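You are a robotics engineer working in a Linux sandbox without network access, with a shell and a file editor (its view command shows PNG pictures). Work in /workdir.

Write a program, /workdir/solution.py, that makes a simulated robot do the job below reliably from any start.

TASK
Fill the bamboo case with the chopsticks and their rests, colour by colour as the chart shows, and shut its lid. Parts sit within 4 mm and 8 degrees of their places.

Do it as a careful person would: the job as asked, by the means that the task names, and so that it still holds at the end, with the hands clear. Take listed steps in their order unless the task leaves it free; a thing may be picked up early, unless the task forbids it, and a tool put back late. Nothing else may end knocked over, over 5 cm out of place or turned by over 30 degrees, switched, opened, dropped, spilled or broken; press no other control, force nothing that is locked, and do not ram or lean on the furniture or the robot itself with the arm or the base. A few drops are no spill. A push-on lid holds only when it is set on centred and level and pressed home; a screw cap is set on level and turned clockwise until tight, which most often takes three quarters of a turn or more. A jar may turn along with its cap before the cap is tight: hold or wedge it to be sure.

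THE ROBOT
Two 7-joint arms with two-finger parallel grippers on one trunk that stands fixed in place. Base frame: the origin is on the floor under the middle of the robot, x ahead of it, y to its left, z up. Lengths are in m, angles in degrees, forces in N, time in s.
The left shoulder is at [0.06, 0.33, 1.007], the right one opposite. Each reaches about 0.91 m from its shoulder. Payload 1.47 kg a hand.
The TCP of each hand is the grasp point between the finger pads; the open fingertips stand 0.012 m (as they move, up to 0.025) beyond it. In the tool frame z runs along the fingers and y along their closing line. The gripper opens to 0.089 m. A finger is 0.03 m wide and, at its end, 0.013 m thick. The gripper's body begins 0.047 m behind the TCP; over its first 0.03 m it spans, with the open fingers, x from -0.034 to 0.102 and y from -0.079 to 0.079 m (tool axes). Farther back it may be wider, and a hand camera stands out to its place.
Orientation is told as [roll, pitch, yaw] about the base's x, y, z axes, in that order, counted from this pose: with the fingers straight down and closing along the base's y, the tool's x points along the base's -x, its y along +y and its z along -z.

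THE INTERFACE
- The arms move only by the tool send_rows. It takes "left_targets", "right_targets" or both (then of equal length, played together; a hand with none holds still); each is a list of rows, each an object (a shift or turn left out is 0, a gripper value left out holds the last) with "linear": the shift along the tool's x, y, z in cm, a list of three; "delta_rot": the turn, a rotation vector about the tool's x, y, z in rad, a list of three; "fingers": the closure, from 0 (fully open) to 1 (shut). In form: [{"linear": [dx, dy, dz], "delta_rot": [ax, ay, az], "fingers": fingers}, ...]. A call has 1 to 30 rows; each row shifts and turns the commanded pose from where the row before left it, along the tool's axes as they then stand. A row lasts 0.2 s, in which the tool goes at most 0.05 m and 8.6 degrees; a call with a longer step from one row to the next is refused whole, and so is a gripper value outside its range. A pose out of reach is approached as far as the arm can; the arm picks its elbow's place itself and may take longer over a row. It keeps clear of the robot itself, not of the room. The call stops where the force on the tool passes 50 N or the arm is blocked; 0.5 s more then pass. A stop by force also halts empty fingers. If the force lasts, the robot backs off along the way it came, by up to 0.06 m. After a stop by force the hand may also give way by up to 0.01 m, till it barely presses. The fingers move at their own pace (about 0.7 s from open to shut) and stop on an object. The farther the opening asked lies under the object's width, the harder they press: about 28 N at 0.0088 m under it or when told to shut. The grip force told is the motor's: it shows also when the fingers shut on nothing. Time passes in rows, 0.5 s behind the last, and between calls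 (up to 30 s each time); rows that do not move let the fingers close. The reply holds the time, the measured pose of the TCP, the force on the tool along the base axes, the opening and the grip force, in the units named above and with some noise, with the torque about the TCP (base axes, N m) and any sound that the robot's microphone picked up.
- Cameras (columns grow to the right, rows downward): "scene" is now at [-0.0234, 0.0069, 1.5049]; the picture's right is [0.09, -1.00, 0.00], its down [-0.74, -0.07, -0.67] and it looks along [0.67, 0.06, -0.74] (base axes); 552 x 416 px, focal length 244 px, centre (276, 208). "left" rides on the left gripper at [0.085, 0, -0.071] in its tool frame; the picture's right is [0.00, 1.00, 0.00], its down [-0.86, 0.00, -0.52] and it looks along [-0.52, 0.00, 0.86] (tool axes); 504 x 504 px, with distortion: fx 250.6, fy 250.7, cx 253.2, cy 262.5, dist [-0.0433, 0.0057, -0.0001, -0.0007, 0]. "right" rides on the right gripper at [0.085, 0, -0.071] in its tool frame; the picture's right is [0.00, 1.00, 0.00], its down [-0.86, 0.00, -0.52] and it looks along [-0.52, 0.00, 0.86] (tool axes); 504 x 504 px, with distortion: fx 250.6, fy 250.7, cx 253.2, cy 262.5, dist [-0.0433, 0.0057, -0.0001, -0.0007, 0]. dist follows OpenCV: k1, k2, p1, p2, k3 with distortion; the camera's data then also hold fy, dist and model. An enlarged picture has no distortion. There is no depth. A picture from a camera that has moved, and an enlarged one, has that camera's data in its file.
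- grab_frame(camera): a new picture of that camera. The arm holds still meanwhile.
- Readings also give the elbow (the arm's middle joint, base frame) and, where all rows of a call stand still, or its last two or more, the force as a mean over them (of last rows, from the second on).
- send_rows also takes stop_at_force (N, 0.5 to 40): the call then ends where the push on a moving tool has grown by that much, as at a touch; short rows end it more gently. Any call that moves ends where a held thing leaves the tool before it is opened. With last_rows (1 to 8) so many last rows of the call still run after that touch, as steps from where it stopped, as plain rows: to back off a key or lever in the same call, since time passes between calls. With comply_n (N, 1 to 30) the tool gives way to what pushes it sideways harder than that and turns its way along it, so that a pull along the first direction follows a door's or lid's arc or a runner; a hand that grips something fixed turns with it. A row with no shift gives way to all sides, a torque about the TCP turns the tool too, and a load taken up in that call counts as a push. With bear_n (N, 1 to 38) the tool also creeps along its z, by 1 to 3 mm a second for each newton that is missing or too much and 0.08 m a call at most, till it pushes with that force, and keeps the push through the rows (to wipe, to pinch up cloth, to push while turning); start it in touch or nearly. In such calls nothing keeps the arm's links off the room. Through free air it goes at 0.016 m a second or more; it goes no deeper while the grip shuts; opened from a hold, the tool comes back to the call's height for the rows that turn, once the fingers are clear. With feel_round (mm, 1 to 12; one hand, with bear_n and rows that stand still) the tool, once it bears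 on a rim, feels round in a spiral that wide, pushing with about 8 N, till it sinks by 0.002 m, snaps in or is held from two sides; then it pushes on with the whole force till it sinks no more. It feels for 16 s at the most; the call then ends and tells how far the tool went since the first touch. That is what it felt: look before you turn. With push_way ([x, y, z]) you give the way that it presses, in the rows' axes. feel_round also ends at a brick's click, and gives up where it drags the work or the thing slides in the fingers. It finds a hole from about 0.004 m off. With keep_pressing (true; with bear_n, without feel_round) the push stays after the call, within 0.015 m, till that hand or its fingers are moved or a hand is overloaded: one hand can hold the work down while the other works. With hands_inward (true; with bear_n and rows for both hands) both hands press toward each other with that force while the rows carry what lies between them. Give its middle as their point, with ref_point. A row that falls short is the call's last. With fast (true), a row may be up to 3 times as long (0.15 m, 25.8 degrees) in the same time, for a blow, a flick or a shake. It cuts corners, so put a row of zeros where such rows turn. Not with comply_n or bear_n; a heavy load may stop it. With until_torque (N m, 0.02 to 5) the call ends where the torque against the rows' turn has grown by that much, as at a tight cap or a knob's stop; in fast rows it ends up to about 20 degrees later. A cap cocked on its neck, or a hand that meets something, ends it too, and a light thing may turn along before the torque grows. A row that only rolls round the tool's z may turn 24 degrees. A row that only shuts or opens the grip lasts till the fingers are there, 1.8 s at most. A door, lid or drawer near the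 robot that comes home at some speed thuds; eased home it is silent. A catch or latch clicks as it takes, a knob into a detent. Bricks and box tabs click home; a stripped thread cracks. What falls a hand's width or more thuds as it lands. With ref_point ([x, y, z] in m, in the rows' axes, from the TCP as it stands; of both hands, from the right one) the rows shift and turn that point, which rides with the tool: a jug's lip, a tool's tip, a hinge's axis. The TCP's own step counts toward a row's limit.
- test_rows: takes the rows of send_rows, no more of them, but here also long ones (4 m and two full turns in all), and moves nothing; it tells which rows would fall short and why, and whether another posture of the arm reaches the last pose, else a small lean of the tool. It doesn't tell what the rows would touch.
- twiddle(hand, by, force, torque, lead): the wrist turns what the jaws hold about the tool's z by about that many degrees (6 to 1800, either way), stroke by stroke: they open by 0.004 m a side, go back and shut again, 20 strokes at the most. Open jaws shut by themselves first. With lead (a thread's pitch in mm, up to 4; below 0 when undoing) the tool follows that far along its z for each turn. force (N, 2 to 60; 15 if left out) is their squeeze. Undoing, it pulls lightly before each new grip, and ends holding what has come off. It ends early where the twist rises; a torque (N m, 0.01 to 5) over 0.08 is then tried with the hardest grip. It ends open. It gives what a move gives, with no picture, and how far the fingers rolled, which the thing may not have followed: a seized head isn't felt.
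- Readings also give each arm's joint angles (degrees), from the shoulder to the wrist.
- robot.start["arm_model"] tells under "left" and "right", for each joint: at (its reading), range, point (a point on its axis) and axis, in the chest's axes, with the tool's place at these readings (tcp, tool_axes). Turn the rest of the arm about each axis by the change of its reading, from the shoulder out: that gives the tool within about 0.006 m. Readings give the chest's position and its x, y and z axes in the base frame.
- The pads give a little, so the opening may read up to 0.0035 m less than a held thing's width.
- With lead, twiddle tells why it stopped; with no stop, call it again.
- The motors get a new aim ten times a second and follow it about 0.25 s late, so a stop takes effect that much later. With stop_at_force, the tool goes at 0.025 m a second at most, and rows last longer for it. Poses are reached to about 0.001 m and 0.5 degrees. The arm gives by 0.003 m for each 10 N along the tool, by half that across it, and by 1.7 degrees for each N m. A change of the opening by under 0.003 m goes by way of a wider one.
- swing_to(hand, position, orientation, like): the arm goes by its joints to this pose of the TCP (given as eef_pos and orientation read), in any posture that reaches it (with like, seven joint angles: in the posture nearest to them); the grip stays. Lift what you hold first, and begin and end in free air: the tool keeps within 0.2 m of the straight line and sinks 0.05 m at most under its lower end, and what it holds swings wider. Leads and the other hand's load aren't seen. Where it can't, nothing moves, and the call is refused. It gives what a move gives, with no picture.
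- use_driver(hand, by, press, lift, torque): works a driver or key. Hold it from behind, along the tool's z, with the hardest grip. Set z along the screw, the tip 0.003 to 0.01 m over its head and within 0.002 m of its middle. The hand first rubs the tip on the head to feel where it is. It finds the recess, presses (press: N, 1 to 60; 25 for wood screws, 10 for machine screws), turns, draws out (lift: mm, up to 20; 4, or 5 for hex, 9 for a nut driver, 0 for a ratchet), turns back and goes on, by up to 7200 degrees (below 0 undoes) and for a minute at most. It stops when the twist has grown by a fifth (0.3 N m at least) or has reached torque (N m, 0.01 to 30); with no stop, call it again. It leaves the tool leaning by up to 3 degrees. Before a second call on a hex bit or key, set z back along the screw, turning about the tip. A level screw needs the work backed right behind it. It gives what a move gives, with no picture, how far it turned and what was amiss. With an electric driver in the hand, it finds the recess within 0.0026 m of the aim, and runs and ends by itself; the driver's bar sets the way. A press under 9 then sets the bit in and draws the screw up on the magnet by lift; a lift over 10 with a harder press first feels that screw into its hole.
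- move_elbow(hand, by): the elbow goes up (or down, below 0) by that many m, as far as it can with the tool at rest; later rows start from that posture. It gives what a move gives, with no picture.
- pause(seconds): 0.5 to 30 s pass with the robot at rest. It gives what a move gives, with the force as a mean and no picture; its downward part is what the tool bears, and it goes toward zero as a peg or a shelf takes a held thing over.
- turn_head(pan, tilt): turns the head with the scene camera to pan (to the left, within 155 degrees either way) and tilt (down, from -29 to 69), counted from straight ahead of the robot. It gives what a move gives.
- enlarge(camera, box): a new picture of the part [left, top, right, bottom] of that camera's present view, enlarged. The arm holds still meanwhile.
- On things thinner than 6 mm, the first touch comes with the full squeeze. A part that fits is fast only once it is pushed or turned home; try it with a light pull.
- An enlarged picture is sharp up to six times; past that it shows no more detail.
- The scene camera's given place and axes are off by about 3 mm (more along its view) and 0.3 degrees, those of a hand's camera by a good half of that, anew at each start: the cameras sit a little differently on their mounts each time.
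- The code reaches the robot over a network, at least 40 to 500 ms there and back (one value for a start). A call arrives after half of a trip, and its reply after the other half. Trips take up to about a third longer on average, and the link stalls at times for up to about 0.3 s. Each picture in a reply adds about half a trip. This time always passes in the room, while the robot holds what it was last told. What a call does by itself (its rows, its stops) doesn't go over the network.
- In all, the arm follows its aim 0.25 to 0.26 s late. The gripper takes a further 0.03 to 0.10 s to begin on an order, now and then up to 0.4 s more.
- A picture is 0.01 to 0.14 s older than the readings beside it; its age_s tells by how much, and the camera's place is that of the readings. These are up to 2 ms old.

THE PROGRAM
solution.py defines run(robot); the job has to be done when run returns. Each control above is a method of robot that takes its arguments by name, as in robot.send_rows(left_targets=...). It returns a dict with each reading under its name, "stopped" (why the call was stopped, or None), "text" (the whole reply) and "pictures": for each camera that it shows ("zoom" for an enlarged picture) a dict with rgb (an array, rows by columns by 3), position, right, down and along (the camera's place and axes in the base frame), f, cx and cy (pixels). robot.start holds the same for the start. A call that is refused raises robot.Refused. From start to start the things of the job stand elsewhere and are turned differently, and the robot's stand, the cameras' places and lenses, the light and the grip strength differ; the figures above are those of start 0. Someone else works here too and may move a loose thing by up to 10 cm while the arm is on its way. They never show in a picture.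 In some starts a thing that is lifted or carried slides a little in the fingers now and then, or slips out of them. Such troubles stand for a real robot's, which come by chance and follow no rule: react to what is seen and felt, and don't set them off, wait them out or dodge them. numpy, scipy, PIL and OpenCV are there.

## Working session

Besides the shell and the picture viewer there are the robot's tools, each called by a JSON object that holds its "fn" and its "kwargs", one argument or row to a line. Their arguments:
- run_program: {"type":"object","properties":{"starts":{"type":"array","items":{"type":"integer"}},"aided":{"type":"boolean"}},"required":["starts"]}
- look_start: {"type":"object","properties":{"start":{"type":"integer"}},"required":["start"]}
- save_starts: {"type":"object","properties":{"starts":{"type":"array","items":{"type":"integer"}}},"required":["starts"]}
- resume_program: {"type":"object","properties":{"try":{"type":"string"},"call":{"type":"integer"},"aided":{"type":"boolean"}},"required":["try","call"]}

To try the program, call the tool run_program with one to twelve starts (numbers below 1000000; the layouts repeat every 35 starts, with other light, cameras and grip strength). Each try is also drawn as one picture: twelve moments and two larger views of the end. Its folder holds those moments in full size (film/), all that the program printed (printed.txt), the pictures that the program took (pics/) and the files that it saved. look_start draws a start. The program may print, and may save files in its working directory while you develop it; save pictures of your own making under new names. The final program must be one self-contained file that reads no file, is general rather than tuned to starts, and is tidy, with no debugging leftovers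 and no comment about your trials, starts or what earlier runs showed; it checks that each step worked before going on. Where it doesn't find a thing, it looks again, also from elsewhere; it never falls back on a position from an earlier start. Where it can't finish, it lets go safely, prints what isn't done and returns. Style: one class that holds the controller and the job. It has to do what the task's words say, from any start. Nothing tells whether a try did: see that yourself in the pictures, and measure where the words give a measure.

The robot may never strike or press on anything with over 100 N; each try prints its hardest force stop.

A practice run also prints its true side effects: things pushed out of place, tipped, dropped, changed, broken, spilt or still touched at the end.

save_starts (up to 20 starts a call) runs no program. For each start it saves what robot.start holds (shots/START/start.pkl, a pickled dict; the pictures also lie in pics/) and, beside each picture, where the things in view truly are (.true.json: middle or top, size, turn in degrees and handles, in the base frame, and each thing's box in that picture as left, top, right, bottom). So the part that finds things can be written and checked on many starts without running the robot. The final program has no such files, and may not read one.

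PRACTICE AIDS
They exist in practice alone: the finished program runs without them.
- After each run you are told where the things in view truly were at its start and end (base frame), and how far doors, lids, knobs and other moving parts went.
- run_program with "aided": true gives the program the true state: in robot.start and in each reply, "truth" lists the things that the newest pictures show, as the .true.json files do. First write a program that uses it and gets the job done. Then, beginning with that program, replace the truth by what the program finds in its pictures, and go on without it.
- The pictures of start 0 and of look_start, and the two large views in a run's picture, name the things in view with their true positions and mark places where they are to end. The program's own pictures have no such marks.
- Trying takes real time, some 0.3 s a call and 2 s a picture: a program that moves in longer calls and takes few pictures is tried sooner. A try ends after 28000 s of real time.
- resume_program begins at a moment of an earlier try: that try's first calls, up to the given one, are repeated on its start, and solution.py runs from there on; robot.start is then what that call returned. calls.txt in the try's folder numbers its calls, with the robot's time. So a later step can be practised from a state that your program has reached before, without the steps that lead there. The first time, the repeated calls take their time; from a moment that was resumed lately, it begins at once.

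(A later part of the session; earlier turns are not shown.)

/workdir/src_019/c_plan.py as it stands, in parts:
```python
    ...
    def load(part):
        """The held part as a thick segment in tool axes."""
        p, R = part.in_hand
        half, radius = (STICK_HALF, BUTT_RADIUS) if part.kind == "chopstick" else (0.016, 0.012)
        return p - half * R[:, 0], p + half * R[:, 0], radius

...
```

```bash
cd /workdir; for s in 1076 1068 1069 1058 1050 1056; do echo == $s; grep -E 'MOVE FAILED|NO ROUTE' runs/019_start$s/log.txt | grep -v 'held thing' | cut -c1-230 | head -8; done; grep -A32 '^lid' runs/019_start1076/log.txt | cut -c1-220 | head -80
```

```text
== 1076
    NO ROUTE left [0.7323 0.046  0.8789] [0.53155506 0.2869654  0.92078197]
    MOVE FAILED left None [ 184.3 -463.5 -156.3] 97.2 [95.4, 118.0, -85.6, 149.3, -174.8, 122.0, 62.3] [0.0, 0.3, -0.6]
    MOVE FAILED left None [ 181.  -454.3 -154.8] 96.2 [94.3, 117.6, -85.8, 150.2, -175.2, 124.0, 60.4] [1.1, 1.2, 0.2]
    MOVE FAILED left None [ 165.5 -417.   -80.1] 96.4 [81.3, 116.9, -99.0, 153.4, -176.3, 139.1, 67.2] [-0.6, 0.6, 0.4]
    MOVE FAILED left None [ 161.9 -405.4  -77.7] 94.0 [77.9, 117.7, -100.6, 153.4, -175.6, 142.6, 66.0] [-0.2, -0.9, 0.6]
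    MOVE FAILED left None [ 158.  -393.1  -75.9] 92.3 [74.7, 117.9, -101.6, 153.5, -174.7, 146.0, 64.9] [0.0, 0.1, 0.5]
    MOVE FAILED left None [ 153.1 -379.9  -72.4] 90.1 [70.5, 118.2, -103.6, 153.2, -174.0, 150.3, 64.0] [0.5, 1.0, -0.2]
    MOVE FAILED left None [ 127.7 -316.6    2.9] 82.4 [43.6, 114.1, -121.7, 147.3, -159.2, 169.0, 78.1] [-0.3, -0.1, 0.3]
== 1068
== 1069
== 1058
== 1050
== 1056
lid namespace(hand='left', side=-1, facing=1, radius=0.18, slant=0, skew=0, last_skew=-30, cost=np.float64(0.8058947917255468))
    NO ROUTE left [0.7323 0.046  0.8789] [0.53155506 0.2869654  0.92078197]
    parked left [-52.4, -24.3, 9.8, 126.4, 4.2, 77.9, -44.5] 0.002
  shut? 0.53 [-14.4 102.2  27.6] [-2.4 -0.  -2.3]
    REGAIN CASE
    case [-0.  -0.1 -0. ] 0.02 0.90
    lid 120.75 0.89 shut 0.10
      #111
      #112
    case [-0.  0. -0.] 0.02 0.97
    lid 120.75 0.89 shut 0.20
lid namespace(hand='left', side=-1, facing=1, radius=0.18, slant=-25, skew=0, last_skew=-30, cost=np.float64(1.0566393770709945))
  in None [-0.6, -0.8, 0.5]
  arc 117 [-0.2  0.3 -0.1] None [1.0, 0.3, 0.6] 0.0196
  arc 105 [-0.   0.3  0.1] None [0.4, -1.0, 0.3] 0.0164
  arc 93 [ 1.1 -0.3 -1.2] None [-0.8, 0.5, -0.4] 0.0144
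  arc 81 [-0.5 -1.9  0.4] None [0.0, 0.3, -0.2] 0.0161
  arc 70 [-0.8  1.3 -0.4] None [-0.1, -0.5, -0.2] 0.0198
  arc 58 [1.5 0.2 0.6] None [-0.5, -1.8, 0.1] 0.0232
  arc 46 [-0.6  0.5  0.8] None [-2.1, -0.5, -1.1] 0.0288
  arc 34 [-0.9  0.1 -2.1] None [-1.4, -0.3, -0.6] 0.0405
  arc 23 [ 1.2 17.4 32.4] None [-2.5, -1.1, -1.8] 0.042
    SOUND ['heard: thud']
    MOVE FAILED left None [ 184.3 -463.5 -156.3] 97.2 [95.4, 118.0, -85.6, 149.3, -174.8, 122.0, 62.3] [0.0, 0.3, -0.6]
    MOVE FAILED left None [ 181.  -454.3 -154.8] 96.2 [94.3, 117.6, -85.8, 150.2, -175.2, 124.0, 60.4] [1.1, 1.2, 0.2]
    MOVE FAILED left None [ 165.5 -417.   -80.1] 96.4 [81.3, 116.9, -99.0, 153.4, -176.3, 139.1, 67.2] [-0.6, 0.6, 0.4]
    MOVE FAILED left None [ 161.9 -405.4  -77.7] 94.0 [77.9, 117.7, -100.6, 153.4, -175.6, 142.6, 66.0] [-0.2, -0.9, 0.6]
  shut? 0.87 [  2.2 106.9  27.6] [ 0.5 -0.   0.1]
    MOVE FAILED left None [ 158.  -393.1  -75.9] 92.3 [74.7, 117.9, -101.6, 153.5, -174.7, 146.0, 64.9] [0.0, 0.1, 0.5]
    MOVE FAILED left None [ 153.1 -379.9  -72.4] 90.1 [70.5, 118.2, -103.6, 153.2, -174.0, 150.3, 64.0] [0.5, 1.0, -0.2]
    MOVE FAILED left None [ 127.7 -316.6    2.9] 82.4 [43.6, 114.1, -121.7, 147.3, -159.2, 169.0, 78.1] [-0.3, -0.1, 0.3]
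    MOVE FAILED left None [ 127.8 -316.6    2.7] 82.5 [43.6, 114.1, -121.6, 147.3, -159.2, 169.1, 78.1] [0.1, -0.4, 1.1]
END 1518
```

```bash
cd /workdir; cat dev_e.py; cat runs/020_start0/log.txt | cut -c1-400 | head -40; grep -A22 '^lid' runs/019_start1068/log.txt | cut -c1-220
```

```text
import time
T0=time.time()
def log(*a): pass
def sound(r): return []
def run(robot):
    j=CasePacker(robot)
    j.unfold('left')
    p,R=j.aim['left']
    def show(path,step=0.04,deg=8):
        t=time.time(); r=robot.test_rows(left_targets=j.rows(j.aim['left'],path,step,deg)[:30])
        print('%.1f'%(time.time()-t),{k:v for k,v in r.items() if k not in('pictures',) and not k.startswith(('left_','right_','chest','truth'))})
    show([(p+[0.2,-0.2,0],R)])
    show([(p+[0.9,0,0],R)])
    show([(p,turn('z',170)@R),(p,turn('z',340)@R)],1,50)
    show([(p+[-0.2,-0.5,0],R)])
    j.set_fingers('left',0.04)
    r=robot.send_rows(left_targets=[{"fingers":1-0.041/FULL_OPENING,"linear":[0.01,0,0]}]); print(r['left_grip_width'])
    r=robot.pause(seconds=2); print(r['left_grip_width'])
lid namespace(hand='right', side=1, facing=-1, radius=0.18, slant=0, skew=0, last_skew=-30, cost=0.5625)
  in None [-0.3, -0.3, -0.7]
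  arc 115 [-0.1  0.5  1.6] None [-0.2, 0.1, 0.1] 0.0144
  arc 104 [-0.7  0.5  0.5] None [-0.3, -0.3, 0.6] 0.0165
  arc 92 [0.4 0.5 0.2] None [-0.4, 0.9, 0.0] 0.0185
  arc 80 [ 0.4 -0.5  0. ] None [0.1, -0.1, 0.0] 0.0207
  arc 69 [-0.8  0.3  1.1] None [-0.4, -0.3, -0.5] 0.0229
  arc 57 [ 1.1 -1.4 -0.2] None [0.0, -1.3, -0.6] 0.0272
  arc 46 [-1.5  0.7  0. ] None [-1.1, -1.0, -0.2] 0.0323
  arc 34 [ 0.2 -0.3 -0.4] None [0.2, -2.4, -1.5] 0.041
    SOUND ['heard: thud']
  arc 22 [ 0.  -0.7 -0.7] None [-1.4, -0.2, -0.5] 0.0414
  arc 11 [ 0.6 -1.3  3.1] None [-1.8, -2.0, 5.3] 0.0414
  out None [-1.1, 0.1, 3.2]
    parked right [-120.8, -54.4, 51.8, 123.9, 40.0, 95.0, -80.1] 0.095
    swung [-19.9, -25.6, -16.6, 127.4, -7.3, 77.2, -33.3] 0.003 None
  shut? 0.99 [ -0.8 107.   27.6] [ 0.3  0.  -0.2]
END 1209cat: runs/020_start0/log.txt: No such file or directory
```

```bash
cd /workdir; cat runs/020_start0/printed.txt | cut -c1-900; python - <<'E'
import pickle
s=pickle.load(open('shots/0/start.pkl','rb'))
for h in ('left','right'):
    m=s['arm_model'][h]; print(h,m['range'])
E
grep -E 'MOVE FAILED|NO ROUTE' runs/019_start1051/log.txt | grep -v 'held thing' | cut -c1-260 | head -14
```

```text
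0.8 {'stopped': None, 'text': 'every row is in reach', 'every row is in reach': ''}
0.8 {'stopped': None, 'text': 'left hand would fall short: row 9, 10, 11, 12, 13, 14, 15, 16, 17, 18, 19, 20, 21, 22, 23 (row 9: the arm is stretched; short by 0.004 m and 0.0 degrees; no clear posture reaches the last pose from here)', 'left hand would fall short': 'row 9, 10, 11, 12, 13, 14, 15, 16, 17, 18, 19, 20, 21, 22, 23 (row 9: the arm is stretched; short by 0.004 m and 0.0 degrees; no clear posture reaches the last pose from here)'}
1.3 {'stopped': None, 'text': 'left hand would fall short: row 7, 8 (row 7: joint 1, 7 at its end (1 is at the shoulder); short by 0.001 m and 7.0 degrees; another posture of the arm reaches the last pose)', 'left hand would fall short': 'row 7, 8 (row 7: joint 1, 7 at its end (1 is at the shoulder); short by 0.001 m and 7.0 degrees; another posture of the arm reaches the last pose)'}
0.2 {'stopped': None, 'text': 'every row is in reach', 'every row is in reach': ''}
0.04
0.04
left [[-175.0, 175.0], [-116.0, 118.0], [-175.0, 175.0], [-3.0, 181.0], [-175.0, 175.0], [-95.0, 178.0], [-175.0, 175.0]]
right [[-175.0, 175.0], [-116.0, 118.0], [-175.0, 175.0], [-3.0, 181.0], [-175.0, 175.0], [-95.0, 178.0], [-175.0, 175.0]]
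    MOVE FAILED right stopped in row 13 (right hand): the force on the tool passed its limit at 67 N (the readings are from after the stop); the commanded pose is now the measured one [  24.3 -117.5   49.3] 24.4 [28.5, 37.0, -0.9, 89.0, -20.6, 39.1, -17.0] [-2
    MOVE FAILED right stopped in row 11 (right hand): the force on the tool passed its limit at 78 N (the readings are from after the stop); the commanded pose is now the measured one [  30.6 -121.1  107.3] 26.9 [19.2, 40.2, 10.0, 69.9, -9.9, 65.7, -25.8] [-1.
```

```bash
cd /workdir; time python t11.py 1051 1058 1050 2>&1 | cut -c1-1500; python sm.py 019 | cut -c1-420
```

```text
1051 red 0.93 [34/49 33/65 30/41]; yellow 1.00 [4/17 10/15 8/11]; green 0.71 [0/18 43/58 19/43]; blue 1.00 [32/39 28/34 33/40]; black 0.85 [5/26 25/29 14/21]
1058 red 0.96 [22/32 31/43 37/62]; yellow 1.00 [11/15 7/14 0/16]; green 0.91 [4/19 17/39 40/44]; blue 0.96 [33/36 32/37 11/21]; black 0.70 [6/27 25/33 24/42]; FALSE 0.71 [9/25]; FALSE 0.65 [3/25]; FALSE 0.51 [7/30 0/8 0/2]; FALSE 0.74 [4/9 2/6]
1050 red 0.88 [44/52 14/20 9/22 12/26]; yellow 1.00 [15/20 0/10]; green 0.91 [14/21 15/37 23/33]; blue 0.97 [32/39 25/35 31/35]; black 0.79 [29/40 22/33 6/19]; FALSE 0.96 [0/5]; FALSE 0.56 [3/13 0/7 1/5]
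1050 END 1132 again:redr MOVED?:redr0.076 again:redr ROOM again:greenr/stop again:bluec again:blackc ROOM*5 NOT DONE
1051 END 5705 CLOSER*2 SEARCH REGAIN CLOSER MOVE FAILED SLIPPED SEARCH ROOM MOVED?:yellowc0.030 SEARCH REGAIN again:yellowc MOVE FAILED PUT BACK MOVE FAILED SEARCH ROOM*2 MOVE FAILED PUT BACK SOUND again:greenc MOVED?:greenc0.008 again:greenc REGAIN PUT BACK ROOM*9 SEARCH REGAIN GONE SEARCH REGAIN ROOM*12 SEARCH REGAIN GONE SEARCH REGAIN GONE CLOSER ROOM SEARCH CLOSER*2 REGAIN CLOSER*13 ROOM SEARCH CLOSER*2 REGAIN CL
1055 END 1006 feel:yellowr0.038 ROOM feel:bluec-0.030 REGAIN MOVE FAILED again:bluec REGAIN NOT DONE
1056 END 1189 CLOSER feel:redr0.076 feel:bluer-0.038 feel:blackr-0.076 HIGH:blackr-0.076 again:blackr feel:blackr-0.076 SEARCH ROOM*2 NOT DONE
1058 END 1425 CLOSER again:redc/stop again:yellowc/stop again:greenc/stop feel:greenr0.000 again:bluec/stop ROOM feel:bluec-0.030 REGAIN again:blackc/stop ROOM*3 NOT DONE
1068 END 1209 CLOSER feel:yellowr0.038 MOVE FAILED again:bluec feel:bluer-0.038 MOVED?:blackc-0.084 again:blackc SOUND
1069 END 1179 MOVE FAILED again:redc SEARCH CLOSER again:redr/stop feel:redr0.076 feel:greenr0.000 MOVED?:blackr-0.076 SEARCH ROOM*3 NOT DONE
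1076 END 1518 CLOSER*4 feel:redr0.076 MOVE FAILED again:yellowc*2 feel:yellowr0.038 MOVE FAILED again:greenc again:bluec*2 ROOM feel:bluec-0.046 REGAIN NO ROUTE REGAIN SOUND MOVE FAILED*8
real	0m17.872s
user	0m15.253s
sys	0m3.383s
```

```bash
cd /workdir; for s in 1069 1058 1056; do echo == $s; grep -v '^      ' runs/019_start$s/log.txt | grep -v inspect | grep -B14 -m1 -A6 'ROOM None' | cut -c1-210; done
```

```text
== 1069
    creep [-0.1 -0.1  0.4] [0.3, 0.2, -0.2] False
    gripped 0.0061 of 0.0060 [0.5, -0.3, 0.5]
    lifted 0.0061 [0.5, 0.8, 0.0]
    case [ 0.1 -0.   0. ] 0.07 1.00
    creep [ 0.2 -0.1 -0.1] [0.2, 0.0, -0.1] False
    lowered [0.6 0.1 0.2] [0.2, -0.6, -0.2] False
    case [0.1 0.  0. ] 0.10 0.98
    examine black chopstick 0.83 0.89 0 [ 0.9 -0.5  1.9] [-0.   0.6 -1.1] TRUE-est [-1.4 -0.4 -1.9] yaw 0.2 tilt 12 z [0.754, 0.762]
  SEATED
black rest -0.076 right cost 11.9 ends pitch 0 rolls 0 -8 STOPOVER clock 711.7 1040 droop 0.012
    parked left [-40.9, -24.2, 0.5, 127.1, 0.1, 77.0, -40.6] -0.000
    examine black rest 0.24 0.00 0 [-1.5 -5.1  0.1] [ 0.   0.  -5.3] TRUE-est [263.6 369.7  -0.5] yaw 77.5 tilt 0 z [0.74, 0.757]
  SEARCH [('black', 'rest')] [ 0.7547 -0.3016  0.8165]
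  known black rest [0.611 0.116 0.748] 0 TRUE-est [216.9 137.1  -0.4] yaw -17.2 tilt 0 z [0.74, 0.757]
  ROOM None
    parked right [4.5, -30.9, -35.0, 126.6, -17.3, 80.2, -23.5] 0.014
    case [ 0.  -0.4 -0. ] 0.08 1.00
  ROOM None
    case [-0.1  0.   0. ] 0.02 0.93
  ROOM None
    case [0.1 0.2 0. ] 0.03 0.98
== 1058
    case [ 0.2 -0.1  0. ] 0.01 0.98
    examine black chopstick 0.88 0.92 0 [ 0.2 -0.3  0.6] [-0.   0.1 -0.2] TRUE-est [ 0.5  0.1 -0.5] yaw 0.0 tilt 45 z [0.753, 0.763]
  SEATED
black chopstick -0.068 left cost 3.3 (180, 0.0) pitch 10 rolls -10 -21 direct clock 1023.0 1327 droop 0.001
    examine black chopstick 0.98 0.97 0 [-0.3 -0.6 -0.5] [ 0.  -0.2  0.1] TRUE-est [0.2 0.  0.5] yaw 0.0 tilt 0 z [0.754, 0.761]
    creep [0.2 0.5 0.8] [-1.1, 0.3, 0.0] False
    gripped 0.0059 of 0.0060 [0.1, -0.2, 3.2]
    lifted 0.0059 [-1.2, -0.3, -0.5]
    case [-0.3 -0.1 -0. ] 0.06 1.00
    creep [-0.  -0.4  1.8] [-0.4, 0.6, -0.7] False
    lowered [ 0.8 -0.1 -0.6] [0.2, -0.3, -0.1] False
    case [ 0.2  0.2 -0. ] 0.03 1.00
    examine black chopstick 0.89 0.92 0 [ 0.2 -0.4  0.5] [ 0.   0.2 -0.1] TRUE-est [-0.2 -0.2 -0.3] yaw -0.1 tilt 0 z [0.754, 0.761]
  SEATED
  ROOM None
    case [-0.1 -0.2 -0. ] 0.01 0.98
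  ROOM None
    case [ 0.1 -0.  -0. ] 0.01 0.95
  ROOM None
    case [ 0.  0. -0.] 0.01 0.94
NOT DONE not in its place: black rest
== 1056
    creep [-0.5  0.2  3.7] [-0.3, 0.6, 0.1] True
    creep [0.3 0.3 3.8] [-0.2, 0.0, 0.4] True
    creep [-0.3 -0.5  8.7] [0.2, 0.9, -0.4] True
    creep [-0.2 -1.4  3.9] [-0.2, 0.1, 0.8] True
    creep [0.  0.6 3.8] [0.4, -0.1, 0.9] True
    case [ 0.  -0.1  0. ] 0.06 0.91
    examine black rest 0.75 0.71 0 [1.3 0.  0.6] [0.  0.  0.3] TRUE-est [-0.4  0.3 -1.1] yaw -0.6 tilt 0 z [0.745, 0.762]
  SEATED
    parked left [-68.0, -26.2, 22.5, 126.9, 9.9, 77.7, -50.0] 0.006
    swung [-22.4, -25.3, -14.7, 127.4, -6.3, 77.3, -34.3] -0.001 None
    case [ 0.2 -0.4 -0. ] 0.07 0.97
    parked right [-5.0, -29.2, -28.1, 127.8, -13.4, 78.5, -27.5] 0.010
  SEARCH [('red', 'chopstick')] [0.70641837 0.04074527 0.73943874]
  known red chopstick [0.774 0.005 0.753] 0 TRUE-est [-1.4 -0.5  5.1] yaw 0.2 tilt 45 z [0.753, 0.763]
  ROOM None
    parked left [-51.0, -23.3, 9.2, 126.7, 3.9, 76.8, -43.6] -0.001
    case [-0.  -0.2 -0. ] 0.01 0.96
  ROOM None
    parked right [20.7, -38.3, -45.8, 125.5, -26.5, 83.9, -15.2] 0.036
    swung [-32.9, -24.3, -6.1, 127.3, -2.8, 76.9, -37.9] 0.002 None
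    parked left [-60.2, -25.4, 16.1, 127.1, 7.0, 77.4, -47.4] 0.003
```

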